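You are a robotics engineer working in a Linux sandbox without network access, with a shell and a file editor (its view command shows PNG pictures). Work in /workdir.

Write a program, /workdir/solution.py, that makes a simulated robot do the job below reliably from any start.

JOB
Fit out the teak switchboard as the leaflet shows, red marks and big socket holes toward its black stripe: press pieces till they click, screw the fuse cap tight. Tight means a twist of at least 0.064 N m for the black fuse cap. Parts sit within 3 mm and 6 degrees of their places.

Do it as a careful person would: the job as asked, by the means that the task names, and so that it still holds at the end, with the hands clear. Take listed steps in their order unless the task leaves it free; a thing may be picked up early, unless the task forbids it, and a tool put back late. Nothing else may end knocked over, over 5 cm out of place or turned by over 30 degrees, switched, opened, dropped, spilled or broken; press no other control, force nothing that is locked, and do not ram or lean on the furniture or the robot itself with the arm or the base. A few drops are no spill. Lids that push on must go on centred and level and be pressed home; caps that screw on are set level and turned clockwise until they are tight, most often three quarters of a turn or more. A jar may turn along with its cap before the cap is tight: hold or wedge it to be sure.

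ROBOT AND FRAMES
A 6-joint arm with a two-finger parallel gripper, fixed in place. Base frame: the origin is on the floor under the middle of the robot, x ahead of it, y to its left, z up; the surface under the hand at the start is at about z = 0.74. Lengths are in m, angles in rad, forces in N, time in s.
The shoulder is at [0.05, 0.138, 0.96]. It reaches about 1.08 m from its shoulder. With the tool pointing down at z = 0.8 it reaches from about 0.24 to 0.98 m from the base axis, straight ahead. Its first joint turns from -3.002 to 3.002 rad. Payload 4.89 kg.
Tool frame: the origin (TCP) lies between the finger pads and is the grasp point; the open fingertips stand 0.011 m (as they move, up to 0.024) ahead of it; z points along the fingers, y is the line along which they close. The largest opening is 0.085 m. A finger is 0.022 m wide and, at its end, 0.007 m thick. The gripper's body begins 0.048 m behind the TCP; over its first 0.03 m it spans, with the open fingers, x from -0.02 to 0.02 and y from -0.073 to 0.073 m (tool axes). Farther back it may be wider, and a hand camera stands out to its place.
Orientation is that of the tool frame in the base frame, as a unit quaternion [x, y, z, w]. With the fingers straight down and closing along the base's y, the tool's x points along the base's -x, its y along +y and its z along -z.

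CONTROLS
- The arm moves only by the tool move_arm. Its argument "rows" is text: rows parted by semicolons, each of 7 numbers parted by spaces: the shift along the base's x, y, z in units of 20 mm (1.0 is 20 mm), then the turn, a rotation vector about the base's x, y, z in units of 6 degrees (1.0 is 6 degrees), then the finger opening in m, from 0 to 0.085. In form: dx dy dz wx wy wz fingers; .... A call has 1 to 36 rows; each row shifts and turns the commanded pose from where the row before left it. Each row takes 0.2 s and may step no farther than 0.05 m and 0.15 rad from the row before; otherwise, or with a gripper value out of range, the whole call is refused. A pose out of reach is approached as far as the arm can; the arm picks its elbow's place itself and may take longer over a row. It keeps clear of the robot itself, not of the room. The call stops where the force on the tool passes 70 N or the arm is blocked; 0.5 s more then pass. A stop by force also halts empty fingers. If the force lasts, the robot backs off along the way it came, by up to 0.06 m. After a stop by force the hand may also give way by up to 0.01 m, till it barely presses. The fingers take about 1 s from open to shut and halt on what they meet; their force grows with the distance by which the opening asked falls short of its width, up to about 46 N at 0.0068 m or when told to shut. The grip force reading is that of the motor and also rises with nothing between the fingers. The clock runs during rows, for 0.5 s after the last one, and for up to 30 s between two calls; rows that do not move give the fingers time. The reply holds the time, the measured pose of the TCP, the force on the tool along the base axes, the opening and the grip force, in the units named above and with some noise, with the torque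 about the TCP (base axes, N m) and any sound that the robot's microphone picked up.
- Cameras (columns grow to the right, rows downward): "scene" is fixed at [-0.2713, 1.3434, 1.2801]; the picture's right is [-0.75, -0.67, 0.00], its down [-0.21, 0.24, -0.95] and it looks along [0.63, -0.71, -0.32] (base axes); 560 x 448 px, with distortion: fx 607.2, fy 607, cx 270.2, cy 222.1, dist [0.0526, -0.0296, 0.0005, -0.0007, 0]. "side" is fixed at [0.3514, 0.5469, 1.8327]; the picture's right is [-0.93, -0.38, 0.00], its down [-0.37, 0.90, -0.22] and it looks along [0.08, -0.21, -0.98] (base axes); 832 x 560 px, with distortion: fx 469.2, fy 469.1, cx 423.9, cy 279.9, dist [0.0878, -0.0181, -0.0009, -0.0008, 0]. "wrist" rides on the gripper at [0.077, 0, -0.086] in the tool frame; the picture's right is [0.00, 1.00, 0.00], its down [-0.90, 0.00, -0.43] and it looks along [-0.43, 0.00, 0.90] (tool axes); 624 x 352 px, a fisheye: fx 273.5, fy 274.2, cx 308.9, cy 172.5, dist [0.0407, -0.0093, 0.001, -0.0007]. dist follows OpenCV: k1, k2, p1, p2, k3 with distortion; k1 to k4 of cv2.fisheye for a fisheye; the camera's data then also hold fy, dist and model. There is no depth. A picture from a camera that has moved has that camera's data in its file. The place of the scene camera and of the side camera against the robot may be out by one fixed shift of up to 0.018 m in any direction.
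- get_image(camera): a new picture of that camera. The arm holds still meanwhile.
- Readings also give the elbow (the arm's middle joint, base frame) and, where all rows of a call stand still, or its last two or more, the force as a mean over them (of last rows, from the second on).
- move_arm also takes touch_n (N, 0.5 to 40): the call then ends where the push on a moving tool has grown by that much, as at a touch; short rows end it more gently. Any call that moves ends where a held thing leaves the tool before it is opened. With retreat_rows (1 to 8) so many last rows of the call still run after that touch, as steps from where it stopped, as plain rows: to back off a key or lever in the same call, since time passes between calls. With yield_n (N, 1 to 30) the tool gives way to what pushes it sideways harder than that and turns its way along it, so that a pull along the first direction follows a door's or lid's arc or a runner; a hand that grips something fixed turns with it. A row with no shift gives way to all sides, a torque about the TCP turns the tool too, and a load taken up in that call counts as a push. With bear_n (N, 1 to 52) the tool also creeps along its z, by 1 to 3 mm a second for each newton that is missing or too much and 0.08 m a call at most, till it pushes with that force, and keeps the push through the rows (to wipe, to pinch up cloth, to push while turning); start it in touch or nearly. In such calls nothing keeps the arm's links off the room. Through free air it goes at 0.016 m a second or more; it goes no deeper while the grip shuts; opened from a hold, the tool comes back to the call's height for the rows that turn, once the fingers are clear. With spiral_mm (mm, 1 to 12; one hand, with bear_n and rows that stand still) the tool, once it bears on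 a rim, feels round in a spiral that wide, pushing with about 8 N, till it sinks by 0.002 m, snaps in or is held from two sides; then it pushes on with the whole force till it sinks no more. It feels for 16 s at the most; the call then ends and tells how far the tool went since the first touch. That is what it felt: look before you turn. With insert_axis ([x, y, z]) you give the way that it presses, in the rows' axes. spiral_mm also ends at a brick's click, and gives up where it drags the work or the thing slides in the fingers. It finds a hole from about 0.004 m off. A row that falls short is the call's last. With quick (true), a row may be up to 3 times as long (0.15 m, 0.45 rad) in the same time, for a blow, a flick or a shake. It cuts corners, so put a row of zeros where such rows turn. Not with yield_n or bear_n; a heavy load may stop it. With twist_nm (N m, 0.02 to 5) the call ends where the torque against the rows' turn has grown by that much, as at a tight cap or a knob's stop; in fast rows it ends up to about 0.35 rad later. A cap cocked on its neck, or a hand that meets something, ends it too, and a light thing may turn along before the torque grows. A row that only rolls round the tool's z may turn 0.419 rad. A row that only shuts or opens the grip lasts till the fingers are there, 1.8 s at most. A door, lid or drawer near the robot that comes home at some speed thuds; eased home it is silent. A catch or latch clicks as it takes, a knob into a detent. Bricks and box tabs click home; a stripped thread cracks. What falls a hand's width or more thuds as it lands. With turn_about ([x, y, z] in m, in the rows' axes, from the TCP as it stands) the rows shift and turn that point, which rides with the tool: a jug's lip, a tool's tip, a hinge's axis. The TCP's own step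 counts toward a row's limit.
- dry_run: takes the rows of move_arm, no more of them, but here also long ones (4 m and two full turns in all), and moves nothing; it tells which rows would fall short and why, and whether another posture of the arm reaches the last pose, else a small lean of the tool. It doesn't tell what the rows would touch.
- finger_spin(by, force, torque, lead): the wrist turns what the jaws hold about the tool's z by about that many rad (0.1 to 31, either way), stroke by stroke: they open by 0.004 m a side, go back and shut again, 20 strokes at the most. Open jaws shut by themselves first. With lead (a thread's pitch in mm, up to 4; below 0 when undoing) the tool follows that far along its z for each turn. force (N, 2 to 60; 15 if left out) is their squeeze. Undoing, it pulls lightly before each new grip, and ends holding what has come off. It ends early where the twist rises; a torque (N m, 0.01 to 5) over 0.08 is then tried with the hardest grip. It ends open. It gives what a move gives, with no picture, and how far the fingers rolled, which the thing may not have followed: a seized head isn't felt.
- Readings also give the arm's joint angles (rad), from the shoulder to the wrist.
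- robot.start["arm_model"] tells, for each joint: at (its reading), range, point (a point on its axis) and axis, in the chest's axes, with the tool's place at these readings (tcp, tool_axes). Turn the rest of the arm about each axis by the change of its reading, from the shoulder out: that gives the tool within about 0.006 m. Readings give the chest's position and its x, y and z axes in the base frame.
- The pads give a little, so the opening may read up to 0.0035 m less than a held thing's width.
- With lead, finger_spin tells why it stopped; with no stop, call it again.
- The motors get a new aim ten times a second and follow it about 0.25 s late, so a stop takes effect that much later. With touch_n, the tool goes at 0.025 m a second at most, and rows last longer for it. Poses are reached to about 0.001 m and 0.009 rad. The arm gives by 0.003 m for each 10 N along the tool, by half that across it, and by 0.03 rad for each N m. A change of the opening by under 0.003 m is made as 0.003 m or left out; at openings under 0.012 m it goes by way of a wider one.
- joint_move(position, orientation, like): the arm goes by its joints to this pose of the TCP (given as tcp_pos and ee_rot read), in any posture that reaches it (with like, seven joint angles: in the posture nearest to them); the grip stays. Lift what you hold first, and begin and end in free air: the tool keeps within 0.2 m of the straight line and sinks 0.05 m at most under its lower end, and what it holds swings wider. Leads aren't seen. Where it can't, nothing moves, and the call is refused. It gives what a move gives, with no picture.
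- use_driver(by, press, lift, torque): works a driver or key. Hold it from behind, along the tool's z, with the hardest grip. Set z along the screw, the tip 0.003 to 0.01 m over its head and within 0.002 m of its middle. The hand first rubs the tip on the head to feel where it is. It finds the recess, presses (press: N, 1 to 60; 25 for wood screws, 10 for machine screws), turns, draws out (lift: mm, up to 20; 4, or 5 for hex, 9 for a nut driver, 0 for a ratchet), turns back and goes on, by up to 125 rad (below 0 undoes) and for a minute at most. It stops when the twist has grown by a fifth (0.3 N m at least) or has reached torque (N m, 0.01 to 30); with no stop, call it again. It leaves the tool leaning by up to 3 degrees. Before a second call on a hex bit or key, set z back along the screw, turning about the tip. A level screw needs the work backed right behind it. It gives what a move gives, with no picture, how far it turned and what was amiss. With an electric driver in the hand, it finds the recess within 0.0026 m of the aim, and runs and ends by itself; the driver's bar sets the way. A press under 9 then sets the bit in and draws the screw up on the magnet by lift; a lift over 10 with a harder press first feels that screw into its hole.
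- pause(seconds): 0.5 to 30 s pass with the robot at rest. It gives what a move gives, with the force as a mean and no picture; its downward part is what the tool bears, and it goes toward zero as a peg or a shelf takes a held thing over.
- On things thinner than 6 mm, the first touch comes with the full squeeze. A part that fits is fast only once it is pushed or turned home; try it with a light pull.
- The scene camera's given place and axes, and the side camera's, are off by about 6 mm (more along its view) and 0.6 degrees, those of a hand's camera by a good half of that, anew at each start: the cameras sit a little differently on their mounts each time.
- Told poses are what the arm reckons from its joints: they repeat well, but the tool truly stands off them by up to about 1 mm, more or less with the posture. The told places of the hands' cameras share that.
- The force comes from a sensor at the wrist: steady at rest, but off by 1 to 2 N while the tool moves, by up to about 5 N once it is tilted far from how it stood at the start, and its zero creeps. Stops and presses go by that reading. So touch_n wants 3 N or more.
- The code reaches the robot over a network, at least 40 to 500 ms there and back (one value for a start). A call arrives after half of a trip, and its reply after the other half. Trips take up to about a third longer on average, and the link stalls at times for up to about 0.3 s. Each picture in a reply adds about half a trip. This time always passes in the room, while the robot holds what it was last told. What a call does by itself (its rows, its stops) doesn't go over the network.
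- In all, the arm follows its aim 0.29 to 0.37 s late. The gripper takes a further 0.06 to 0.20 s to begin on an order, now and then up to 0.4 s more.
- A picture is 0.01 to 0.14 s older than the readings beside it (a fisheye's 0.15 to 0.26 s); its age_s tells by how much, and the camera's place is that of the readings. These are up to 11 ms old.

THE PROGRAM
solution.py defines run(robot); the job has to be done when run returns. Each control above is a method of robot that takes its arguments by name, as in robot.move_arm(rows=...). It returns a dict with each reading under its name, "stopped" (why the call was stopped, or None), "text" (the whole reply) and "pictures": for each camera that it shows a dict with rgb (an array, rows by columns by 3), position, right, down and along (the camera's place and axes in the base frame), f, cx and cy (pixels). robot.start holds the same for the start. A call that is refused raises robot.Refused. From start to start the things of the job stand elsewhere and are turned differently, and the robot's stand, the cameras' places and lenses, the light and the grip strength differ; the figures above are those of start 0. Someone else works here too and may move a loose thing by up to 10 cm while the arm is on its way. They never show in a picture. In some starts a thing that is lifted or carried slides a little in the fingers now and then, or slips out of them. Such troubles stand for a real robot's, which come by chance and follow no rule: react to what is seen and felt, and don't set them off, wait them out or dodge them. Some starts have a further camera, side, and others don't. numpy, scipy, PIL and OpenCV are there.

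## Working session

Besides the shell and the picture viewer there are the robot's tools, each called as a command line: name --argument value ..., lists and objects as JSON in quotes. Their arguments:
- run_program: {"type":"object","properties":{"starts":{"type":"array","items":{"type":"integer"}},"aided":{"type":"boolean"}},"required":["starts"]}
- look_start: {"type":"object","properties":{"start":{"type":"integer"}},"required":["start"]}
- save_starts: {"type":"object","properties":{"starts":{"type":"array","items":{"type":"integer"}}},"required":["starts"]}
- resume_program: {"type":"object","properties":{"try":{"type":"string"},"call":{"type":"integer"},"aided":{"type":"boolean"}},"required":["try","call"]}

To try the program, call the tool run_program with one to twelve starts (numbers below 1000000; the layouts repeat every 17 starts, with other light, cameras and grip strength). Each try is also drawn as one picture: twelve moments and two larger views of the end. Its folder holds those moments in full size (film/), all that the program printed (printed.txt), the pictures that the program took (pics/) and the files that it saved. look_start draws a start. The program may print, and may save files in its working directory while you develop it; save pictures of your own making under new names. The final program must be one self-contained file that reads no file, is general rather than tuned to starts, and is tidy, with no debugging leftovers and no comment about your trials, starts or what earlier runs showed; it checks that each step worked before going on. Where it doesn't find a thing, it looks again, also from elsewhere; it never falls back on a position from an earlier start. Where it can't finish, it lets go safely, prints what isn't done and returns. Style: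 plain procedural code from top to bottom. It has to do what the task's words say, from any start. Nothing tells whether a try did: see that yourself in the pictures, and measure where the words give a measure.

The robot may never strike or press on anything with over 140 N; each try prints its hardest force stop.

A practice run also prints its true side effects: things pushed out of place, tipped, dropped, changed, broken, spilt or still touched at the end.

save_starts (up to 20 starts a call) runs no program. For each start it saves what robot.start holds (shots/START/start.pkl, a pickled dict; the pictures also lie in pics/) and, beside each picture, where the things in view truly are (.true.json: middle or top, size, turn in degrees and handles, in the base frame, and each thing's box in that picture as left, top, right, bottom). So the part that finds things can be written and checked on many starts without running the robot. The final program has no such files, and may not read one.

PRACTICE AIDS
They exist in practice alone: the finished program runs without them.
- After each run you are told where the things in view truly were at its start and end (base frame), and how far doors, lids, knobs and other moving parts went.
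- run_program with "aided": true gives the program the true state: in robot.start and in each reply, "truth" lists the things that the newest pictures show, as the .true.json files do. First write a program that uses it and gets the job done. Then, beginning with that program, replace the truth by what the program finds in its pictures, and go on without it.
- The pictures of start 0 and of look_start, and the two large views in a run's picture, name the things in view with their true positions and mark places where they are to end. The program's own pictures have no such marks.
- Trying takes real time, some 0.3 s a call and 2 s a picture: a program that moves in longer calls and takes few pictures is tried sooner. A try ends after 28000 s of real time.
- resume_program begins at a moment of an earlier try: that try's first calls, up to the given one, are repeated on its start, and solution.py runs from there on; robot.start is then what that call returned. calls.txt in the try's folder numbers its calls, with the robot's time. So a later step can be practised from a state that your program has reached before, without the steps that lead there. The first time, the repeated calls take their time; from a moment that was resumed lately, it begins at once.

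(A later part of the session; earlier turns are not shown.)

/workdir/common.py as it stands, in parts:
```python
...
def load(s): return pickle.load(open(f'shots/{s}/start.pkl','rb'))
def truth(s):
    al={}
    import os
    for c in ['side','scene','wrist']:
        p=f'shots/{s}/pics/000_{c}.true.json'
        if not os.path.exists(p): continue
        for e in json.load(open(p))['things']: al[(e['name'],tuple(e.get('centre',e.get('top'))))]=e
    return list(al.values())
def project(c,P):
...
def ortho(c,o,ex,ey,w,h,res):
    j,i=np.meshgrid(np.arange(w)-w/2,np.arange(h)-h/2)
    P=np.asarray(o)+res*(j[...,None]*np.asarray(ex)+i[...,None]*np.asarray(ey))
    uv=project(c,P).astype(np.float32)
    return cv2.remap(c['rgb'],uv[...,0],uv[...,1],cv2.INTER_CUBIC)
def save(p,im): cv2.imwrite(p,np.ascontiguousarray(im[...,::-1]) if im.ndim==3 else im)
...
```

run_program --starts '[0]'

```text
start 0: the program ran to its end; ended at 254 s after 158 calls; force stops 0; side effects: none; picture: runs/003_start0/film.png
truly, at the start (base frame, m): cartridge fuse middle [0.47, 0.68, 0.756], turned -90.0 degrees; socket module middle [0.571, 0.189, 0.756], turned -130.0 degrees; socket module middle [0.405, 0.123, 0.756], turned -12.0 degrees; rocker switch module middle [0.817, 0.125, 0.752], turned 64.0 degrees; rocker switch module middle [0.553, 0.057, 0.752], turned -161.0 degrees; rocker switch module middle [0.422, 0.367, 0.752], turned -120.0 degrees; rocker switch module middle [0.434, 0.207, 0.752], turned 137.0 degrees; rocker switch module middle [0.577, -0.055, 0.752], turned 74.0 degrees; rocker switch module middle [0.397, 0.044, 0.752], turned -10.0 degrees; fan regulator middle [0.399, 0.292, 0.761], turned 76.0 degrees; blue bell push middle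 [0.459, 0.27, 0.752], turned -175.0 degrees; blank module middle [0.681, 0.165, 0.752], turned -83.0 degrees; red pilot lamp middle [0.687, 0.027, 0.752], turned -166.0 degrees; fuse holder middle [0.467, -0.017, 0.752], turned -118.0 degrees; beige cover frame middle [0.705, 0.705, 0.757], turned -90.0 degrees; beige cover frame middle [0.591, 0.726, 0.757], turned -89.0 degrees
truly, at the end (base frame, m): cartridge fuse middle [0.47, 0.68, 0.756], turned -90.0 degrees; socket module middle [0.571, 0.189, 0.756], turned -130.0 degrees; socket module middle [0.405, 0.123, 0.756], turned -12.0 degrees; rocker switch module middle [0.817, 0.125, 0.752], turned 64.0 degrees; rocker switch module middle [0.553, 0.057, 0.752], turned -161.0 degrees; rocker switch module middle [0.422, 0.367, 0.752], turned -120.0 degrees; rocker switch module middle [0.434, 0.207, 0.752], turned 137.0 degrees; rocker switch module middle [0.577, -0.055, 0.752], turned 74.0 degrees; rocker switch module middle [0.397, 0.044, 0.752], turned -10.0 degrees; fan regulator middle [0.399, 0.292, 0.761], turned 76.0 degrees; blue bell push middle [0.459, 0.27, 0.752], turned -175.0 degrees; blank module middle [0.681, 0.165, 0.752], turned -83.0 degrees; red pilot lamp middle [0.687, 0.027, 0.752], turned -166.0 degrees; fuse holder middle [0.467, -0.017, 0.752], turned -118.0 degrees; beige cover frame middle [0.705, 0.705, 0.757], turned -90.0 degrees; beige cover frame middle [0.591, 0.726, 0.757], turned -89.0 degrees
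22: the force on the tool changed by as much as was asked; the commanded pose now lies on the row's line, as far along as the tool got
{'stopped': None, 'text': 'would fall short: row 1 (row 1: joint 6 at its end (1 is at the shoulder); short by 0.556 m and 0.017 rad; no clear posture reaches the last pose from here)', 'would fall short': 'row 1 (row 1: joint 6 at its end (1 is at the shoulder); short by 0.556 m and 0.017 rad; no clear posture reaches the last pose from here)', 'pictures': {}}
.............................................................................................................................................................................................................................................................................................................................................................................................................................................................................................................................................................................................................................................................................................................................................................................................................................................................................................................................................................................................................................................................................................................................................................................................................................................................................................................................................................................................................................................................................................................................................................................................................................................................................................................................................................................................................................................................................................................................................................................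...................................................................................................
```

save_starts --starts '[17,18,21,34,38,44,51,59,100,101,102,103,104,105,106,107]'

```text
shots/17: start.pkl, pics/000_scene.true.json, pics/000_wrist.true.json, pics/000_side.true.json
shots/18: start.pkl, pics/000_scene.true.json, pics/000_wrist.true.json, pics/000_side.true.json
shots/21: start.pkl, pics/000_scene.true.json, pics/000_wrist.true.json, pics/000_side.true.json
shots/34: start.pkl, pics/000_scene.true.json, pics/000_wrist.true.json, pics/000_side.true.json
shots/38: start.pkl, pics/000_scene.true.json, pics/000_wrist.true.json, pics/000_side.true.json
shots/44: start.pkl, pics/000_scene.true.json, pics/000_wrist.true.json, pics/000_side.true.json
shots/51: start.pkl, pics/000_scene.true.json, pics/000_wrist.true.json, pics/000_side.true.json
shots/59: start.pkl, pics/000_scene.true.json, pics/000_wrist.true.json, pics/000_side.true.json
shots/100: start.pkl, pics/000_scene.true.json, pics/000_wrist.true.json, pics/000_side.true.json
shots/101: start.pkl, pics/000_scene.true.json, pics/000_wrist.true.json, pics/000_side.true.json
shots/102: start.pkl, pics/000_scene.true.json, pics/000_wrist.true.json, pics/000_side.true.json
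shots/103: start.pkl, pics/000_scene.true.json, pics/000_wrist.true.json, pics/000_side.true.json
shots/104: start.pkl, pics/000_scene.true.json, pics/000_wrist.true.json, pics/000_side.true.json
shots/105: start.pkl, pics/000_scene.true.json, pics/000_wrist.true.json, pics/000_side.true.json
shots/106: start.pkl, pics/000_scene.true.json, pics/000_wrist.true.json, pics/000_side.true.json
shots/107: start.pkl, pics/000_scene.true.json, pics/000_wrist.true.json, pics/000_side.true.json
```

```bash
cd /workdir; cut -c1-170 runs/003_start0/printed.txt | grep -v -e '^chest' -e '^elbow' -e '^\.\.\.' -e '^torque' -e '^ee_rot' -e '^width' -e '^time_s' -e '^tcp_pos' -e ^grasp -e ^ft_; python3 -c "
from common import *
for s in [0,17,34,51,102,1,18,103,4,21,38,106,10,44]:
  st=load(s);T=truth(s);w=st['pictures']['wrist']
  R=__import__('scipy.spatial.transform').spatial.transform.Rotation.from_quat(st['ee_rot']).as_matrix()
  print(s,st['tcp_pos'],[(e['centre'][:2],e['yaw']) for e in T if e['name'] in('cartridge fuse','fuse holder','beige cover frame')],w['f'],w['cx'],np.round(R.T@(w['position']-st['tcp_pos']),4))
"
```

```text
a 2.4 [0.5994, 0.3905, 0.9198] [0.001, 1.0, 0.0, 0.0] [0.2, -0.2, 0.5] [0.02, 0.01, 0.0] 0.0852 0.1 None
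joint angles: [0.424, 0.492, 0.0, 1.536, 2.026, 1.571, 0.426]
joints allow a turn about the tool's z of: [2.618, -3.491]
zero 3.6 [0.5994, 0.3901, 0.9199] [0.001, 1.0, 0.0, 0.0] [0.2, -0.2, 0.6] [0.03, 0.02, 0.0] 0.0852 0.1 None
zero 4.8 [0.5994, 0.3901, 0.9199] [0.001, 1.0, 0.0, 0.0] [0.2, -0.4, 0.7] [0.05, 0.01, 0.0] 0.0852 0.1 None
zero 6.2 [0.5994, 0.3901, 0.9199] [0.001, 1.0, 0.0, 0.0] [0.3, -0.3, 0.6] [0.04, 0.04, 0.01] 0.0852 0.0 None
x+1*0.2mm 7.5 [0.5994, 0.3901, 0.9199] [0.001, 1.0, 0.0, 0.0] [0.3, -0.3, 0.5] [0.05, 0.03, 0.01] 0.0852 0.0 None
x+1*0.2mm 8.6 [0.6004, 0.3893, 0.9198] [0.001, 1.0, 0.0, 0.0] [-0.4, -0.2, 0.8] [0.03, -0.07, 0.0] 0.0852 0.1 None
x+1*0.2mm 9.9 [0.6003, 0.3894, 0.9198] [0.001, 1.0, 0.0, 0.0] [-0.5, -0.2, 0.7] [0.03, -0.07, 0.0] 0.0852 0.1 None
x+1*0.2mm 11.1 [0.6003, 0.3894, 0.9198] [0.001, 1.0, 0.0, 0.0] [-0.3, -0.1, 0.8] [0.02, -0.05, 0.0] 0.0852 0.0 None
x+1*0.2mm 12.3 [0.601, 0.39, 0.9195] [0.001, 1.0, 0.0, 0.0] [-0.2, -0.1, -0.2] [0.0, -0.05, -0.01] 0.0852 0.0 None
x+1*0.2mm 13.4 [0.601, 0.39, 0.9196] [0.001, 1.0, 0.0, 0.0] [0.0, -0.1, -0.3] [0.0, -0.03, -0.01] 0.0852 0.0 None
x-1*0.2mm 14.7 [0.601, 0.39, 0.9196] [0.001, 1.0, 0.0, 0.0] [-0.4, -0.4, 0.0] [0.05, -0.07, 0.0] 0.0852 0.0 None
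x-1*0.2mm 15.9 [0.601, 0.39, 0.9196] [0.001, 1.0, 0.0, 0.0] [-0.3, -0.1, 0.0] [0.02, -0.06, -0.01] 0.0852 0.1 None
x-1*0.2mm 17.1 [0.6004, 0.3894, 0.9201] [0.001, 1.0, 0.0, 0.0] [0.3, 0.2, 0.4] [-0.04, 0.04, 0.0] 0.0852 0.2 None
x-1*0.2mm 18.3 [0.6004, 0.3894, 0.92] [0.001, 1.0, 0.0, 0.0] [0.4, 0.5, 0.4] [-0.07, 0.06, 0.0] 0.0852 0.0 None
x-1*0.2mm 19.4 [0.6003, 0.3894, 0.92] [0.001, 1.0, 0.0, 0.0] [0.4, 0.5, 0.5] [-0.08, 0.06, 0.01] 0.0852 0.1 None
x-1*0.2mm 20.6 [0.5997, 0.3898, 0.9199] [0.001, 1.0, 0.0, 0.0] [0.4, 0.1, -0.1] [-0.02, 0.04, 0.01] 0.0852 0.0 None
yaw+1*0.2 21.7 [0.5997, 0.3898, 0.92] [-0.003, 1.0, 0.0, 0.0] [0.3, -0.1, -0.2] [0.01, 0.03, 0.0] 0.0852 0.1 None
yaw+1*0.2 22.9 [0.5997, 0.3898, 0.92] [-0.003, 1.0, 0.0, 0.0] [0.3, 0.2, -0.4] [-0.03, 0.03, -0.01] 0.0852 0.1 None
yaw+1*0.2 24.1 [0.5997, 0.3898, 0.92] [-0.003, 1.0, 0.0, 0.0] [0.3, 0.3, -0.3] [-0.04, 0.03, 0.01] 0.0852 0.0 None
yaw+1*0.2 25.3 [0.5997, 0.3898, 0.92] [-0.008, 1.0, 0.0, 0.0] [0.0, -0.2, -0.2] [0.03, -0.01, 0.0] 0.0852 0.1 None
yaw-1*0.2 26.5 [0.5997, 0.3898, 0.92] [-0.008, 1.0, 0.0, 0.0] [0.1, -0.1, -0.2] [0.01, 0.01, -0.01] 0.0852 0.0 None
yaw-1*0.2 27.7 [0.5997, 0.3898, 0.92] [-0.004, 1.0, 0.0, 0.0] [0.0, 0.0, -0.2] [0.01, -0.01, -0.01] 0.0852 0.0 None
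yaw-1*0.2 28.9 [0.5997, 0.3898, 0.92] [-0.004, 1.0, 0.0, 0.0] [0.0, 0.1, -0.4] [0.0, 0.0, 0.0] 0.0852 0.0 None
yaw-1*0.2 30.0 [0.5997, 0.3898, 0.92] [0.001, 1.0, 0.0, 0.0] [0.5, -0.2, -0.2] [0.05, 0.06, 0.0] 0.0852 0.0 None
[0.433, 0.508, 0.0, 1.614, 2.122, 1.571, 0.433]
[0.41, 0.511, 0.0, 1.606, 2.114, 1.567, -1.169]
[0.513, 0.661, 0.0, 1.491, 2.15, 1.578, -1.054]
[0.595, 0.677, 0.0, 1.194, 1.614, 1.929, -0.927]
[0.504, 0.461, 0.0, 1.789, 2.468, 1.738, -2.484]
[0.443, 0.796, 0.0, 0.82, 1.175, 1.609, -0.075]
[0.438, 0.532, 0.0, 1.574, 2.11, 1.567, 2.011]
[0.335, 0.517, 0.0, 1.74, 2.257, 1.574, 1.906]
[0.585, 0.73, 0.0, 1.312, 1.801, 1.925, 2.201]
[0.211, 0.408, 0.0, 1.831, 2.339, 1.133, 1.805]
[0.522, 0.428, 0.0, 1.918, 2.651, 1.742, 0.494]
[0.4539 0.3903 0.9307] [0.0014 1.     0.    ]
STOP stopped in row 23: the force on the tool changed by as much as was asked; the commanded pose now lies on the row's line, as far along as the tool got
plate 75.3 [0.5951, 0.3897, 0.8086] [0.0, 1.0, 0.0, -0.001] [-0.3, 0.5, 0.7] [-0.06, -0.04, 0.0] 0.0 37.3 stopped in row 23: the force on the tool changed by as much as w
joint angles: [0.426, 0.627, 0.0, 1.646, 2.271, 1.571, 0.426]
joints allow a turn about the tool's z of: [2.618, -3.491]
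stopped in row 23: the force on the tool changed by as much as was asked; the commanded pose now lies on the row's line, as far along as the tool got
push 77.4 [0.5951, 0.3897, 0.8086] [0.0, 1.0, 0.0, -0.001] [-1.5, 0.0, 4.7] [-0.09, -0.03, 0.02] 0.0 37.0 None
push 78.9 [0.5951, 0.3897, 0.8086] [0.0, 1.0, 0.0, 0.0] [-2.6, -0.7, 9.2] [-0.09, 0.01, -0.01] 0.0 37.5 None
push 80.5 [0.5951, 0.3897, 0.8086] [0.0, 1.0, 0.0, 0.0] [-3.8, -1.3, 13.7] [-0.09, 0.04, 0.0] 0.0 36.5 None
push 82.1 [0.5951, 0.3897, 0.8086] [0.0, 1.0, 0.0, 0.0] [-5.0, -1.7, 18.0] [-0.12, 0.05, 0.01] 0.0 37.5 None
STOP stopped in row 27: the force on the tool changed by as much as was asked; the commanded pose now lies on the row's line, as far along as the tool got
touch36 92.3 [0.5952, 0.3904, 0.8078] [0.0, 1.0, 0.0, 0.0] [0.2, 0.4, 1.2] [-0.06, 0.02, 0.01] 0.036 0.0 stopped in row 27: the force on the tool changed by as much as wa
push 93.9 [0.5952, 0.3905, 0.8077] [0.0, 1.0, 0.0, 0.0] [-1.3, -0.5, 7.2] [-0.09, 0.11, 0.02] 0.036 0.3 None
push 95.5 [0.5952, 0.3906, 0.8077] [0.0, 1.0, 0.0, 0.0] [-3.2, -0.9, 13.5] [-0.14, 0.12, -0.01] 0.0364 1.9 None
push 97.0 [0.5952, 0.3908, 0.8076] [0.0, 1.0, -0.001, 0.0] [-4.8, -1.5, 20.2] [-0.18, 0.19, 0.0] 0.0368 2.8 None
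push 98.6 [0.5952, 0.3906, 0.8076] [0.0, 1.0, 0.0, 0.001] [-4.2, -0.9, 26.2] [-0.2, 0.22, -0.01] 0.0368 3.8 None
STOP stopped in row 23: the force on the tool changed by as much as was asked; the commanded pose now lies on the row's line, as far along as the tool got
rim 110.8 [0.5034, 0.3896, 0.8087] [0.0, 1.0, 0.0, 0.0] [-0.1, 0.3, 0.5] [-0.04, -0.02, 0.0] 0.0 37.1 stopped in row 23: the force on the tool changed by as much as was a
STOP stopped in row 20: the force on the tool changed by as much as was asked; the commanded pose now lies on the row's line, as far along as the tool got
table 121.8 [0.4604, 0.4806, 0.7638] [0.0, 1.0, 0.001, -0.002] [0.3, 0.1, 1.2] [-0.03, 0.04, 0.0] 0.0 36.2 stopped in row 20: the force on the tool changed by as much as 
STOP stopped in row 20: the force on the tool changed by as much as was asked; the commanded pose now lies on the row's line, as far along as the tool got
frame 133.1 [0.5607, 0.6454, 0.7846] [0.0, 1.0, 0.001, -0.001] [0.3, -0.2, 1.2] [0.02, 0.03, 0.0] 0.0 37.4 stopped in row 20: the force on the tool changed by as much as 
STOP stopped in row 22: the force on the tool changed by as much as was asked; the commanded pose now lies on the row's line, as far along as the tool got
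block 144.6 [0.4705, 0.695, 0.7758] [0.001, 1.0, -0.003, 0.002] [0.0, 0.3, 0.9] [-0.05, 0.01, 0.0] 0.0 37.1 stopped in row 22: the force on the tool changed by as much as
{'stopped': None, 'text': 'would fall short: row 1 (row 1: joint 6 at its end (1 is at the shoulder); short by 0.556 m and 0.017 rad; no clear posture reaches the last po
0 [0.5472, 0.1708, 1.0081] [([0.47, 0.68], -90.0), ([0.467, -0.017], -118.0), ([0.705, 0.705], -90.0), ([0.591, 0.726], -89.0)] 273.5 308.9 [ 0.0759 -0.001  -0.0864]
17 [0.4819, 0.3344, 0.9983] [([0.47, 0.68], -90.0), ([0.467, -0.017], -118.0), ([0.705, 0.705], -90.0), ([0.591, 0.726], -89.0)] 273.5 308.9 [ 0.0769  0.0007 -0.0861]
34 [0.2462, 0.4579, 1.049] [([0.47, 0.68], -90.0), ([0.467, -0.017], -118.0), ([0.705, 0.705], -90.0), ([0.591, 0.726], -89.0)] 273.5 308.9 [ 0.0758  0.0002 -0.0865]
51 [0.409, 0.4435, 1.0981] [([0.47, 0.68], -90.0), ([0.467, -0.017], -118.0), ([0.705, 0.705], -90.0), ([0.591, 0.726], -89.0)] 273.5 308.9 [ 0.0773  0.0008 -0.0863]
102 [0.5519, 0.2914, 1.0408] [([0.47, 0.68], -90.0), ([0.467, -0.017], -118.0), ([0.705, 0.705], -90.0), ([0.591, 0.726], -89.0)] 273.5 308.9 [ 0.0776 -0.0008 -0.0862]
1 [0.4363, 0.4645, 1.0888] [([0.62, 0.63], -90.0), ([0.916, 0.209], -40.0), ([0.855, 0.678], -90.0), ([0.705, 0.673], -96.0)] 273.5 308.9 [ 0.0765 -0.0013 -0.0864]
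18 [0.5602, 0.0206, 1.05] [([0.62, 0.63], -90.0), ([0.916, 0.209], -40.0), ([0.855, 0.677], -90.0), ([0.705, 0.673], -96.0)] 273.5 308.9 [ 0.0778 -0.0008 -0.0863]
103 [0.514, -0.2011, 1.0649] [([0.62, 0.63], -90.0), ([0.916, 0.209], -40.0), ([0.855, 0.678], -90.0), ([0.705, 0.673], -96.0)] 273.5 308.9 [ 0.0765  0.0007 -0.0862]
4 [0.0997, -0.5133, 0.9967] [([0.53, -0.205], -135.0), ([0.449, -0.718], 81.0), ([0.714, -0.354], -135.0), ([0.629, -0.269], -135.0)] 273.5 308.9 [ 0.0758 -0.0008 -0.0862]
21 [0.1005, -0.4218, 1.0596] [([0.53, -0.205], -135.0), ([0.449, -0.718], 81.0), ([0.714, -0.354], -135.0), ([0.629, -0.269], -135.0)] 273.5 308.9 [ 0.0766 -0.0013 -0.0861]
38 [0.3122, -0.3314, 1.0575] [([0.53, -0.205], -135.0), ([0.449, -0.718], 81.0), ([0.714, -0.354], -135.0), ([0.629, -0.269], -135.0)] 273.5 308.9 [ 0.0777 -0.0002 -0.0861]
106 [0.1376, -0.5435, 1.0917] [([0.53, -0.205], -135.0), ([0.449, -0.718], 81.0), ([0.714, -0.354], -135.0), ([0.629, -0.269], -135.0)] 273.5 308.9 [ 0.0757 -0.0006 -0.0864]
10 [0.5245, -0.2111, 1.0888] [([0.849, 0.042], -135.0), ([0.502, -0.45], -26.0), ([1.055, -0.095], -135.0), ([0.965, -0.004], -137.0)] 273.5 308.9 [ 0.0769 -0.0012 -0.0862]
44 [0.4395, -0.3517, 1.0009] [([0.849, 0.042], -135.0), ([0.502, -0.449], -26.0), ([1.055, -0.095], -135.0), ([0.965, -0.004], -137.0)] 273.5 308.9 [ 0.0774 -0.0011 -0.0863]
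```

```bash
cd /workdir
python3 -c "
from common import *
P=pickle.load(open('runs/003_start0/shots.pkl','rb'))
for k in ['b0','b1','b4','b8','closed']:
  c=P[k];print(np.round(c['R'].T@(c['position']-c['tcp']),4),np.round(c['R'].T@c['along'],4))
L=[cv2.resize(P[k]['rgb'][110:235,234:384],None,fx=2.5,fy=2.5,interpolation=cv2.INTER_CUBIC) for k in ['knob0','knob1','reg0','reg1','fh0','fh1','rock0','rock1','sock0']]
L+=[cv2.resize(P[k]['rgb'][120:220,239:359+20],(375,312),interpolation=cv2.INTER_CUBIC) for k in ['fuse0']]
save('tmp/a.png',np.vstack([np.hstack(L[:5]),np.hstack(L[5:])]))
L=[]
for k in ['g0','g1','g2']:
  c=P[k];u,v=project(c,c['tcp']+[0,0,.08]).astype(int);print(u,v)
  R=c['R'];ex=R[:,1] if k=='g1' or k=='g2' else R[:,0]
  im=ortho(c,c['tcp']+[0,0,.1],ex,[0,0,-1],520,600,.0005)
  for i in range(-13,14):
    cv2.line(im,(260+20*i,0),(260+20*i,8 if i%5 else 600),(255,255,0),1)
  for i in range(-5,26): cv2.line(im,(0,500-20*i),(8 if i%5 else 520,500-20*i),(255,255,0),1)
  L.append(im)
save('tmp/b.png',np.hstack(L))
"
```

```text
[ 0.0755 -0.001  -0.0868] [-4.306e-01 -5.000e-04  9.026e-01]
[ 0.0772 -0.0007 -0.0865] [-0.4294 -0.0023  0.9031]
[ 0.0776  0.0007 -0.0861] [-4.295e-01  2.000e-04  9.031e-01]
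[ 0.0759  0.0007 -0.0858] [-0.4301 -0.0013  0.9028]
[ 0.076  -0.0008 -0.0864] [-0.43   -0.0015  0.9028]
353 153
354 153
354 153
```

View /workdir/tmp/a.png

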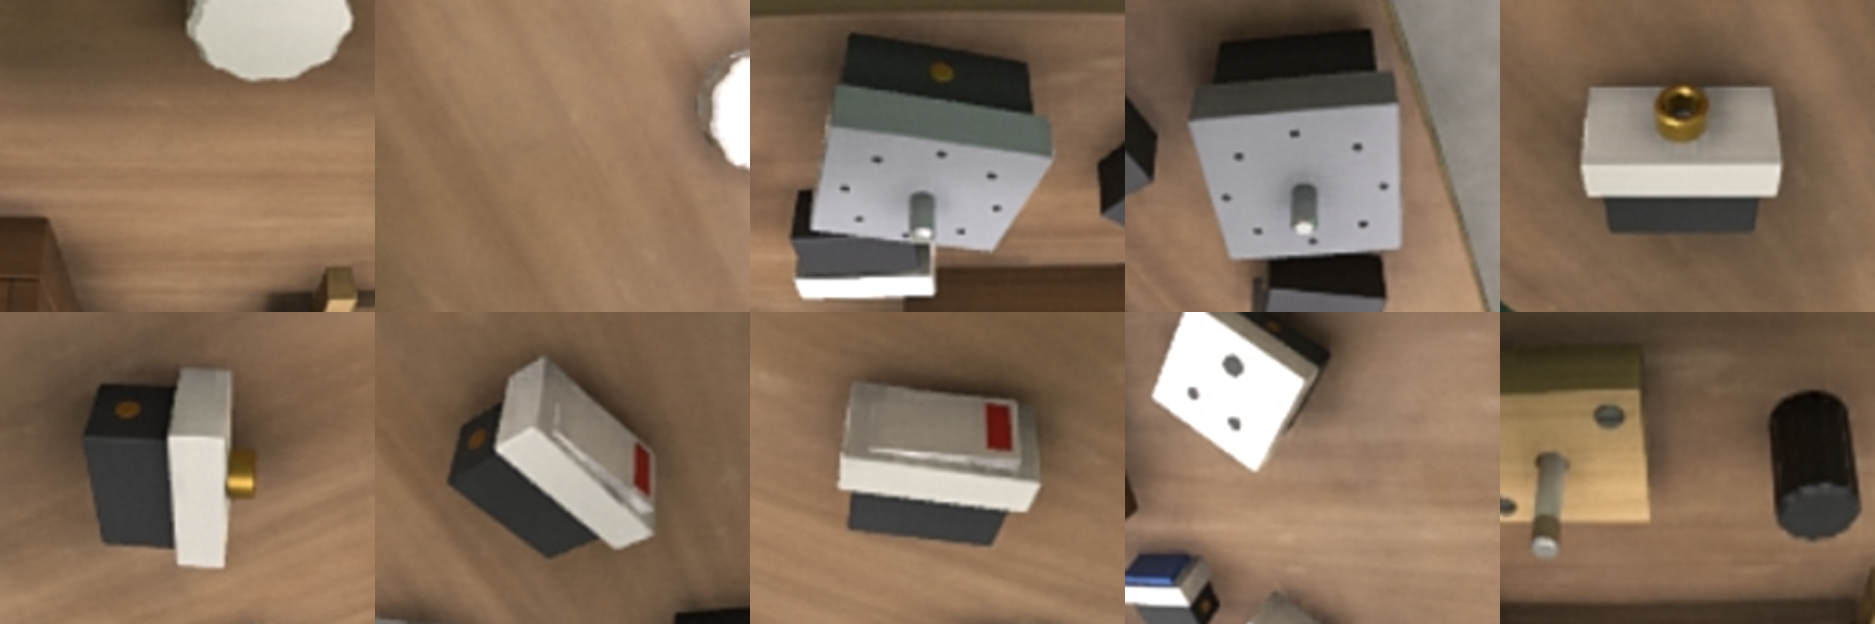

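View /workdir/tmp/b.png

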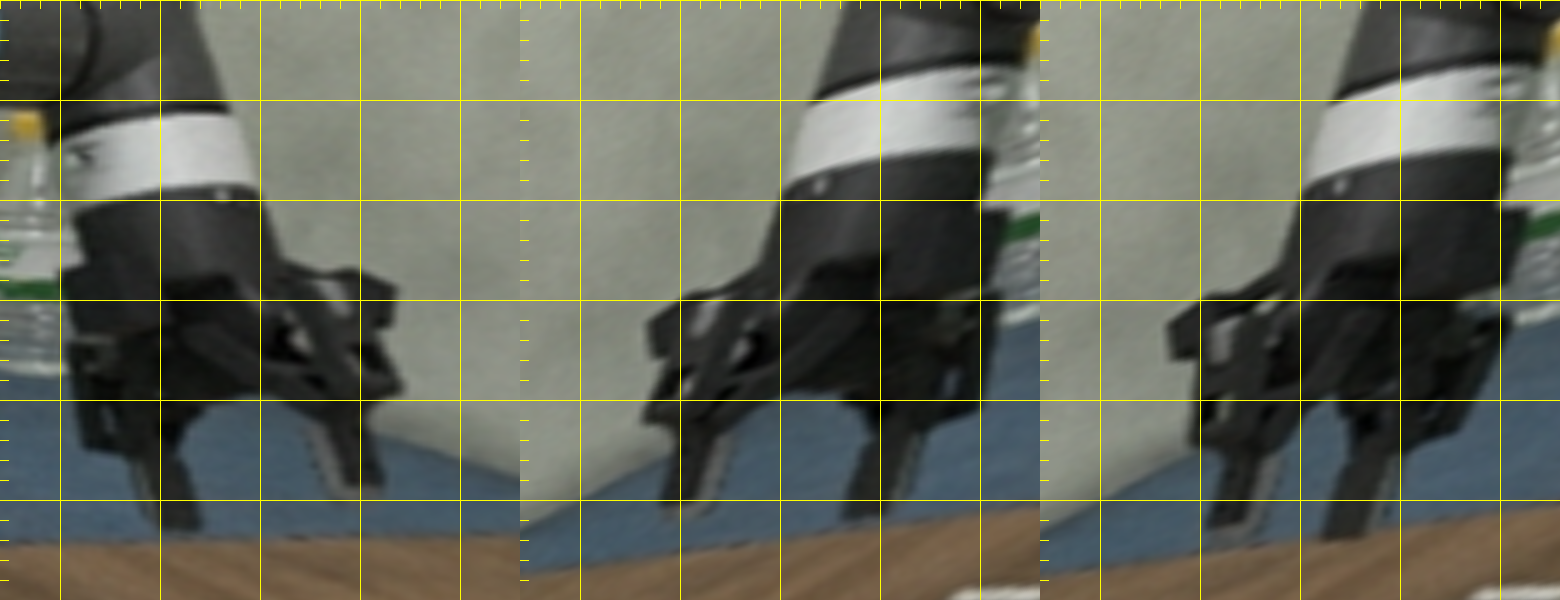

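```bash
cd /workdir; python3 -c "
from common import *
from scipy.spatial.transform import Rotation as Rot
P=pickle.load(open('runs/003_start0/shots.pkl','rb'))
A=[];b=[];ks=[k for k in P if k[0]!='g']
for k in ks:
  c=P[k];A.append(np.hstack([c['R'],np.eye(3)]));b.append(c['position']-c['tcp'])
x=np.linalg.lstsq(np.vstack(A),np.hstack(b),rcond=None)[0];print(x)
M=Rot.from_matrix([P[k]['R'].T@np.array([P[k]['right'],P[k]['down'],P[k]['along']]).T for k in ks]);m=M.mean();print(m.as_matrix().T)
for k,a,bb,mm in list(zip(ks,A,b,M))[::2]: print(k,np.round((bb-a@x)*1e3,1),np.round(np.degrees((mm*m.inv()).as_rotvec()),2),P[k]['tcp'])
for k in ['g0','g1']: print(P[k]['R'][:,0])
for s in range(17):
  T=truth(s)
  r=lambda e:round(np.hypot(e['centre'][0]-.06,e['centre'][1]),2)
  m=[r(e) for e in T if 'frame' not in e['name'] and 'cartr' not in e['name']]
  print(s,min(m),max(m),[(r(e),e['tilt']) for e in T if 'frame' in e['name']],[r(e) for e in T if 'cartr' in e['name']])
" | sed 's/np.float64//g'
```

```text
[ 7.67887252e-02 -5.67853934e-05 -8.60873186e-02  8.52519454e-04
 -6.40053828e-04  2.85991632e-04]
[[-9.87715369e-04  9.99999511e-01  4.12371314e-05]
 [-9.02726126e-01 -8.73896071e-04 -4.30214804e-01]
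 [-4.30214558e-01 -4.62155610e-04  9.02726548e-01]]
b0 [ 0.4 -0.3  0.4] [ 0.03 -0.02 -0.04] [0.5856 0.3903 0.884 ]
b2 [-0.3 -0.5 -0.1] [ 0.09 -0.08  0.02] [0.5952 0.4528 0.8385]
b4 [-0.2 -0.2 -0. ] [-0.11  0.04  0.16] [0.5786 0.3928 0.8832]
b6 [ 0.1 -0.2  0. ] [-0.04  0.01 -0.05] [0.5948 0.399  0.8849]
b8 [-0.1 -0.3 -0.1] [ 0.08  0.01 -0.06] [0.5954 0.4146 0.8538]
b10 [ 0.2 -0.1  0.4] [0.03 0.08 0.02] [0.5545 0.3911 0.8754]
w36 [0.2 0.2 0.2] [0.05 0.01 0.01] [0.5947 0.3902 0.8318]
fuse0 [-0.2 -0.9 -0.6] [-0.06 -0.05 -0.12] [0.4447 0.7103 0.8127]
fuse2 [-0.   0.1 -0. ] [ 0.02  0.12 -0.  ] [0.4862 0.723  0.8584]
knob1 [ 0.1 -0.  -0.2] [0.04 0.01 0.03] [0.4661 0.5996 0.8092]
reg1 [ 0.2 -0.2 -0.2] [ 0.06  0.02 -0.07] [0.394  0.2775 0.8207]
fh0 [-0.2  0.3  0.2] [-0.08  0.03 -0.02] [ 0.4741 -0.003   0.813 ]
fh2 [-0.4 -0.2 -0.5] [ 0.04 -0.17 -0.01] [ 0.4956 -0.0329  0.8065]
rock1 [-0.4 -0.1 -0.1] [-0.01  0.14  0.09] [0.5665 0.065  0.8128]
sock0 [ 0.2 -0.  -0.1] [-0.1   0.02 -0.07] [0.5633 0.1051 0.8842]
[ 0.97508146 -0.20071853 -0.0944892 ]
[ 0.97508146 -0.20071853 -0.0944892 ]
0 0.34 0.77 [((0.96), 0), ((0.9), 0)] [(0.79)]
1 0.49 0.92 [((1.04), 0), ((0.93), 0)] [(0.84)]
2 0.52 0.86 [((1.02), 0), ((0.93), 0)] [(0.84)]
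3 0.43 0.79 [((0.95), 12), ((0.86), 0)] [(0.74)]
4 0.46 0.88 [((0.74), 0), ((0.63), 0)] [(0.51)]
5 0.44 0.8 [((0.93), 0), ((0.85), 0)] [(0.74)]
6 0.48 0.85 [((1.06), 10), ((0.96), 0)] [(0.85)]
7 0.46 0.87 [((0.76), 0), ((0.64), 0)] [(0.54)]
8 0.36 0.75 [((0.95), 12), ((0.81), 0)] [(0.71)]
9 0.45 0.9 [((1.0), 0), ((0.96), 0)] [(0.86)]
10 0.48 0.86 [((1.0), 0), ((0.91), 0)] [(0.79)]
11 0.45 0.83 [((0.96), 0), ((0.87), 12)] [(0.78)]
12 0.47 0.84 [((1.0), 0), ((0.91), 0)] [(0.81)]
13 0.51 0.92 [((1.06), 0), ((0.94), 0)] [(0.84)]
14 0.42 0.81 [((0.93), 0), ((0.85), 0)] [(0.74)]
15 0.53 0.9 [((1.0), 0), ((0.92), 0)] [(0.81)]
16 0.38 0.85 [((0.97), 0), ((0.89), 9)] [(0.79)]
```

```bash
cd /workdir; cat > meas.py <<'EOF'
from common import *
from scipy.spatial.transform import Rotation as Rot
from scipy.optimize import least_squares
np.set_printoptions(suppress=True,linewidth=200,precision=3)
def box(c,s): return ('box',np.array(c,float),np.array(s,float)/2)
def cyl(c,d,h): return ('cyl',np.array(c,float),np.array([d,d,h],float)/2)
def hit(sol,o,d):
    k,c,h=sol;o=o-c;d=np.where(abs(d)<1e-9,1e-9,d)
    a=(-h-o)/d;b=(h-o)/d;lo=np.minimum(a,b).max(-1);hi=np.maximum(a,b).min(-1)
    if k=='cyl':
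        A=(d[...,:2]**2).sum(-1);B=d[...,:2]@o[:2];D=B*B-A*(o[:2]@o[:2]-h[0]**2);s=np.sqrt(np.maximum(D,0))
        lo=np.maximum(lo,(-B-s)/A);hi=np.minimum(hi,(-B+s)/A)
    return np.where(hi>lo+1e-5,lo,np.inf)
def edges(sols,eye,n=10):
    P=[];T=[];V=[]
    t=np.linspace(-.8,.8,n)
    for k,c,h in sols:
        e=eye-c
        if k=='box':
            for a in range(3):
                b,d=(a+1)%3,(a+2)%3
                for sb in(-1,1):
                    for sd in(-1,1):
                        p=np.zeros((n,3));p[:,a]=t*h[a];p[:,b]=sb*h[b];p[:,d]=sd*h[d]
                        P.append(p+c);T.append(np.tile(np.eye(3)[a],(n,1)));V+=[h[a]>.002]*n
        else:
            an=np.arange(24)*np.pi/12;r=np.c_[np.cos(an),np.sin(an),0*an]
            for s in(-1,1): P.append(c+r*h[0]+[0,0,s*h[2]]);T.append(np.cross([0,0,1],r));V+=[True]*24
            for s in(-1,1):
                a=np.arctan2(e[1],e[0])+s*np.arccos(min(1,h[0]/np.hypot(*e[:2])))
                P.append(c+np.c_[np.full(n,np.cos(a)*h[0]),np.full(n,np.sin(a)*h[0]),t*h[2]]);T.append(np.tile([0,0,1.],(n,1)));V+=[True]*n
    return np.vstack(P),np.vstack(T),np.array(V)
def search(c,P,T,reach,pol=0):
    if 'lin' not in c: c['lin']=c['rgb'].astype(np.float32)
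    uv=project(c,P);t=project(c,P+T*1e-3)-uv;t/=np.linalg.norm(t,axis=1,keepdims=True)+1e-9;n=t[:,::-1]*[1,-1]
    s=np.arange(-reach-1,reach+1.01,.5)
    g=(uv[:,None,None]+n[:,None,None]*s[None,:,None,None]+t[:,None,None]*np.array([-1,0,1.])[None,None,:,None]).astype(np.float32)
    pr=cv2.remap(c['lin'],g.reshape(len(P),-1,2),None,cv2.INTER_CUBIC).reshape(len(P),len(s),3,3).mean(2)
    d=np.linalg.norm(pr[:,2:]-pr[:,:-2],axis=-1);s=s[1:-1]
    pk=(d[:,1:-1]>=d[:,:-2])&(d[:,1:-1]>d[:,2:]);sc=pk*np.sqrt(d[:,1:-1])*np.exp(-.5*(s[1:-1]/reach)**2)
    i=sc.argmax(1)+1;j=np.arange(len(P));a,b,e=d[j,i-1],d[j,i],d[j,i+1]
    off=s[i]+.25*(a-e)/np.minimum(a-2*b+e,-1e-6)
    ok=(sc.max(1)>0)&(b>7)&(uv[:,0]>40)&(uv[:,0]<584)&(uv[:,1]>5)&(uv[:,1]<346)
    return uv+n*off[:,None],n,ok
def fixcam(c,x):
    A=np.array([c['right'],c['down'],c['along']]);B=Rot.from_rotvec(x[3:6]).as_matrix()@A
    return dict(c,position=c['position']+x[:3]@A,right=B[0],down=B[1],along=B[2])
def free(uv): return (uv[:,1]<205)|((abs(uv[:,0]-308)<80)&(uv[:,1]<315))
EOF
cat > m1.py <<'EOF'
from meas import *
P=pickle.load(open('runs/003_start0/shots.pkl','rb'));V=[P[f'b{k}'] for k in range(11)]
rows=[(1,[1,1,1,2,1,2]),(-1,[1,1,1,1,2,1,1])]
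def model(g):
    pitch,wall,wy,ry,px,py,py2=g;Pp=[];T=[];t=np.linspace(-.75,.75,5)
    def rect(cx,cy,hx,hy,t=t):
        for s in(-1,1):
            Pp.append(np.c_[cx+t*hx,0*t+cy+s*hy,0*t]);T.append(np.tile([1.,0,0],(len(t),1)))
            Pp.append(np.c_[0*t+cx+s*hx,cy+t*hy,0*t]);T.append(np.tile([0,1.,0],(len(t),1)))
    for s,ws in rows:
        a=-4
        for w in ws: rect((a+w/2)*pitch,s*ry,(w*pitch-wall)/2,wy/2);a+=w
    rect(0,(py-py2)/2,px,(py+py2)/2,np.linspace(-.9,.9,20))
    return np.vstack(Pp),np.vstack(T)
x=np.r_[.5935,.396,.785,-np.pi/2,np.zeros(6),.025,.004,.039,.042,.118,.084,.084,0,0,0]
def world(x):
    p,t=model(x[10:17]);R=Rot.from_euler('z',x[3]).as_matrix();return p@R.T+x[:3],t@R.T
def cam(c,x): 
    c=fixcam(c,x[4:10]);c['f']*=1+x[17];c['fy']*=1+x[17];c['cx']+=x[18]*273;c['cy']+=x[19]*273;return c
for reach,wi in [(8,1e5),(5,1e5),(3,1e5),(2,1e5),(2,1e5),(2,1)]:
    p,t=world(x);obs=[]
    for c in V:
        uv,n,ok=search(cam(c,x),p,t,reach);ok&=free(uv);obs.append((uv[ok],n[ok],ok))
    def res(x,split=False):
        p,t=world(x);r=[((project(cam(c,x),p[ok])-uv)*n).sum(1) for c,(uv,n,ok) in zip(V,obs)]
        return r if split else np.hstack(r+[x[17:]*wi])
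    x=least_squares(res,x,loss='cauchy',f_scale=reach/5,x_scale=1e-3).x
    print(x*1e3,np.median(abs(res(x))))
print([(len(r),round(float(np.median(abs(r))),2)) for r in res(x,1)])
c=cam(V[0],x);im=ortho(c,x[:3],[0,-1,0],[-1,0,0],1200,1000,.00025)
for q in model(x[10:17])[0]: cv2.circle(im,(int(round(600+q[0]/.00025)),int(round(500-q[1]/.00025))),1,(255,255,0),-1)
save('tmp/a.png',im)
EOF
python3 m1.py
```

```text
[  600.039   395.233   785.264 -1571.069     1.221     1.073    -2.029    -6.211    -0.717    -4.171    27.028     9.138    38.629    42.603   113.319    85.171    85.376    -0.       -0.
     0.   ] 0.7828532203756693
[  600.957   394.31    785.552 -1571.506     2.187     1.254    -2.953    -4.62     -0.061    -4.297    27.319    11.149    38.882    42.824   112.33     85.414    85.345    -0.        0.
    -0.   ] 0.3485416556906849
[  600.991   394.069   785.467 -1571.822     2.168     1.177    -2.86     -4.268    -0.193    -5.329    27.295    11.472    38.913    42.815   112.229    85.445    85.117    -0.        0.
    -0.   ] 0.26208440438027497
[  601.005   394.009   785.428 -1571.533     2.175     1.188    -2.837    -4.338    -0.19     -5.279    27.279    11.503    38.903    42.82    112.212    85.341    85.117    -0.        0.
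    -0.   ] 0.24202021386594655
[  601.006   394.002   785.424 -1571.51      2.163     1.181    -2.827    -4.307    -0.252    -5.287    27.276    11.518    38.899    42.817   112.207    85.336    85.114    -0.        0.
    -0.   ] 0.2409982838924434
[  601.01    394.005   785.414 -1571.434     2.174     1.083    -2.684    -7.501    -0.478    -5.211    27.277    11.52     38.899    42.816   112.22     85.347    85.126    -0.579     0.244
    -3.574] 0.23505930927161608
[(184, 0.31), (225, 0.26), (130, 0.2), (242, 0.27), (194, 0.22), (260, 0.23), (209, 0.23), (122, 0.19), (209, 0.2), (239, 0.28), (192, 0.19)]
```

View /workdir/tmp/a.png

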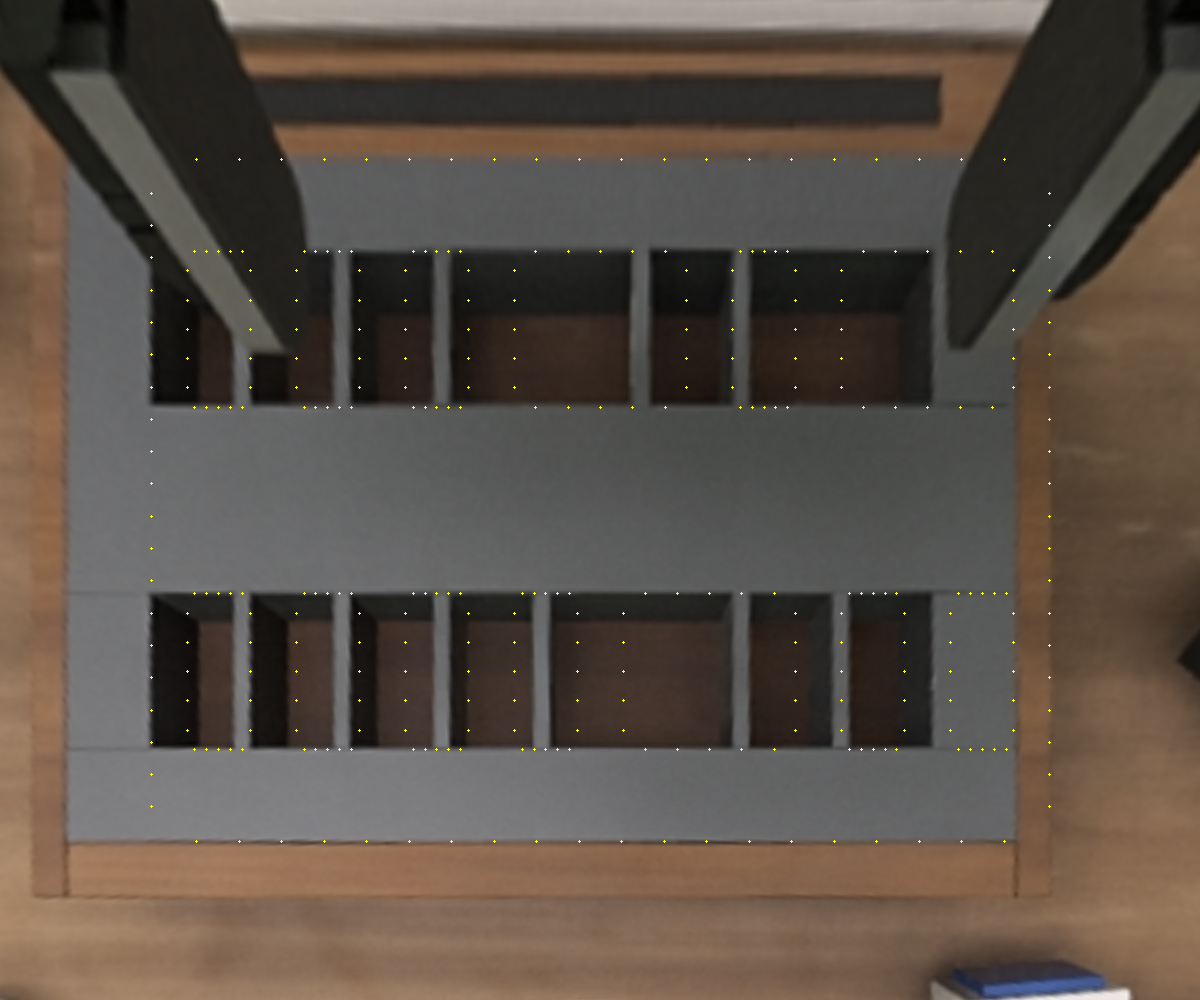

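```bash
cd /workdir; sed -i 's/x=np.r_\[.5935,.396,.785,-np.pi\/2,np.zeros(6)/x=np.r_[.601,.4086,.785,-np.pi\/2,.002,.001,-.0028,-.004,0,-.005/; s/(8,1e5),(5,1e5),//' m1.py; python3 m1.py; sed -i "s/c\['lin'\]=c\['rgb'\].astype(np.float32)/c['lin']=255*(c['rgb'].astype(np.float32)\/255)**float(__import__('os').environ.get('GAM',1))/" meas.py; GAM=2.2 python3 m1.py
```

```text
[  601.045   408.763   785.232 -1570.729     2.266     1.122    -2.824    -4.317     0.224    -4.822    24.916     3.984    38.819    42.834   118.238    85.335    85.237    -0.       -0.
    -0.   ] 0.1750917198560737
[  601.046   408.765   785.246 -1570.817     2.28      1.123    -2.85     -4.284     0.298    -4.873    24.918     3.984    38.826    42.839   118.225    85.353    85.24     -0.       -0.
    -0.   ] 0.1676388758659368
[  601.047   408.765   785.247 -1570.855     2.28      1.123    -2.848    -4.282     0.301    -4.918    24.918     3.985    38.824    42.838   118.219    85.358    85.239    -0.       -0.
    -0.   ] 0.1676666298073563
[  601.049   408.77    785.273 -1570.998     2.254     1.116    -2.711    -6.349     2.12     -4.989    24.924     3.984    38.835    42.847   118.266    85.392    85.263    -0.932    -1.927
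    -2.1  ] 0.1677775604745542
[(288, 0.24), (323, 0.18), (230, 0.19), (327, 0.17), (277, 0.13), (325, 0.18), (307, 0.16), (161, 0.12), (283, 0.17), (325, 0.17), (309, 0.14)]
[  601.022   408.789   785.324 -1570.873     2.301     1.229    -2.927    -4.652     0.396    -4.954    24.922     3.578    39.265    42.843   118.172    85.449    85.175     0.       -0.
    -0.   ] 0.18363698752345042
[  601.022   408.789   785.335 -1571.004     2.308     1.21     -2.935    -4.519     0.436    -5.018    24.922     3.574    39.264    42.842   118.142    85.737    85.172     0.       -0.
    -0.   ] 0.17756551625828845
[  601.018   408.791   785.325 -1570.789     2.301     1.184    -2.924    -4.397     0.395    -4.834    24.922     3.576    39.263    42.84    118.14     86.098    85.168     0.       -0.
    -0.   ] 0.17147519782016724
[  601.02    408.788   785.303 -1570.691     2.301     1.144    -2.969    -4.919     0.477    -4.873    24.916     3.574    39.255    42.831   118.091    86.227    85.15      0.548    -0.094
    -0.674] 0.17228644991160308
[(284, 0.23), (317, 0.21), (229, 0.18), (327, 0.18), (278, 0.12), (325, 0.18), (305, 0.18), (154, 0.13), (280, 0.18), (320, 0.19), (308, 0.15)]
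```

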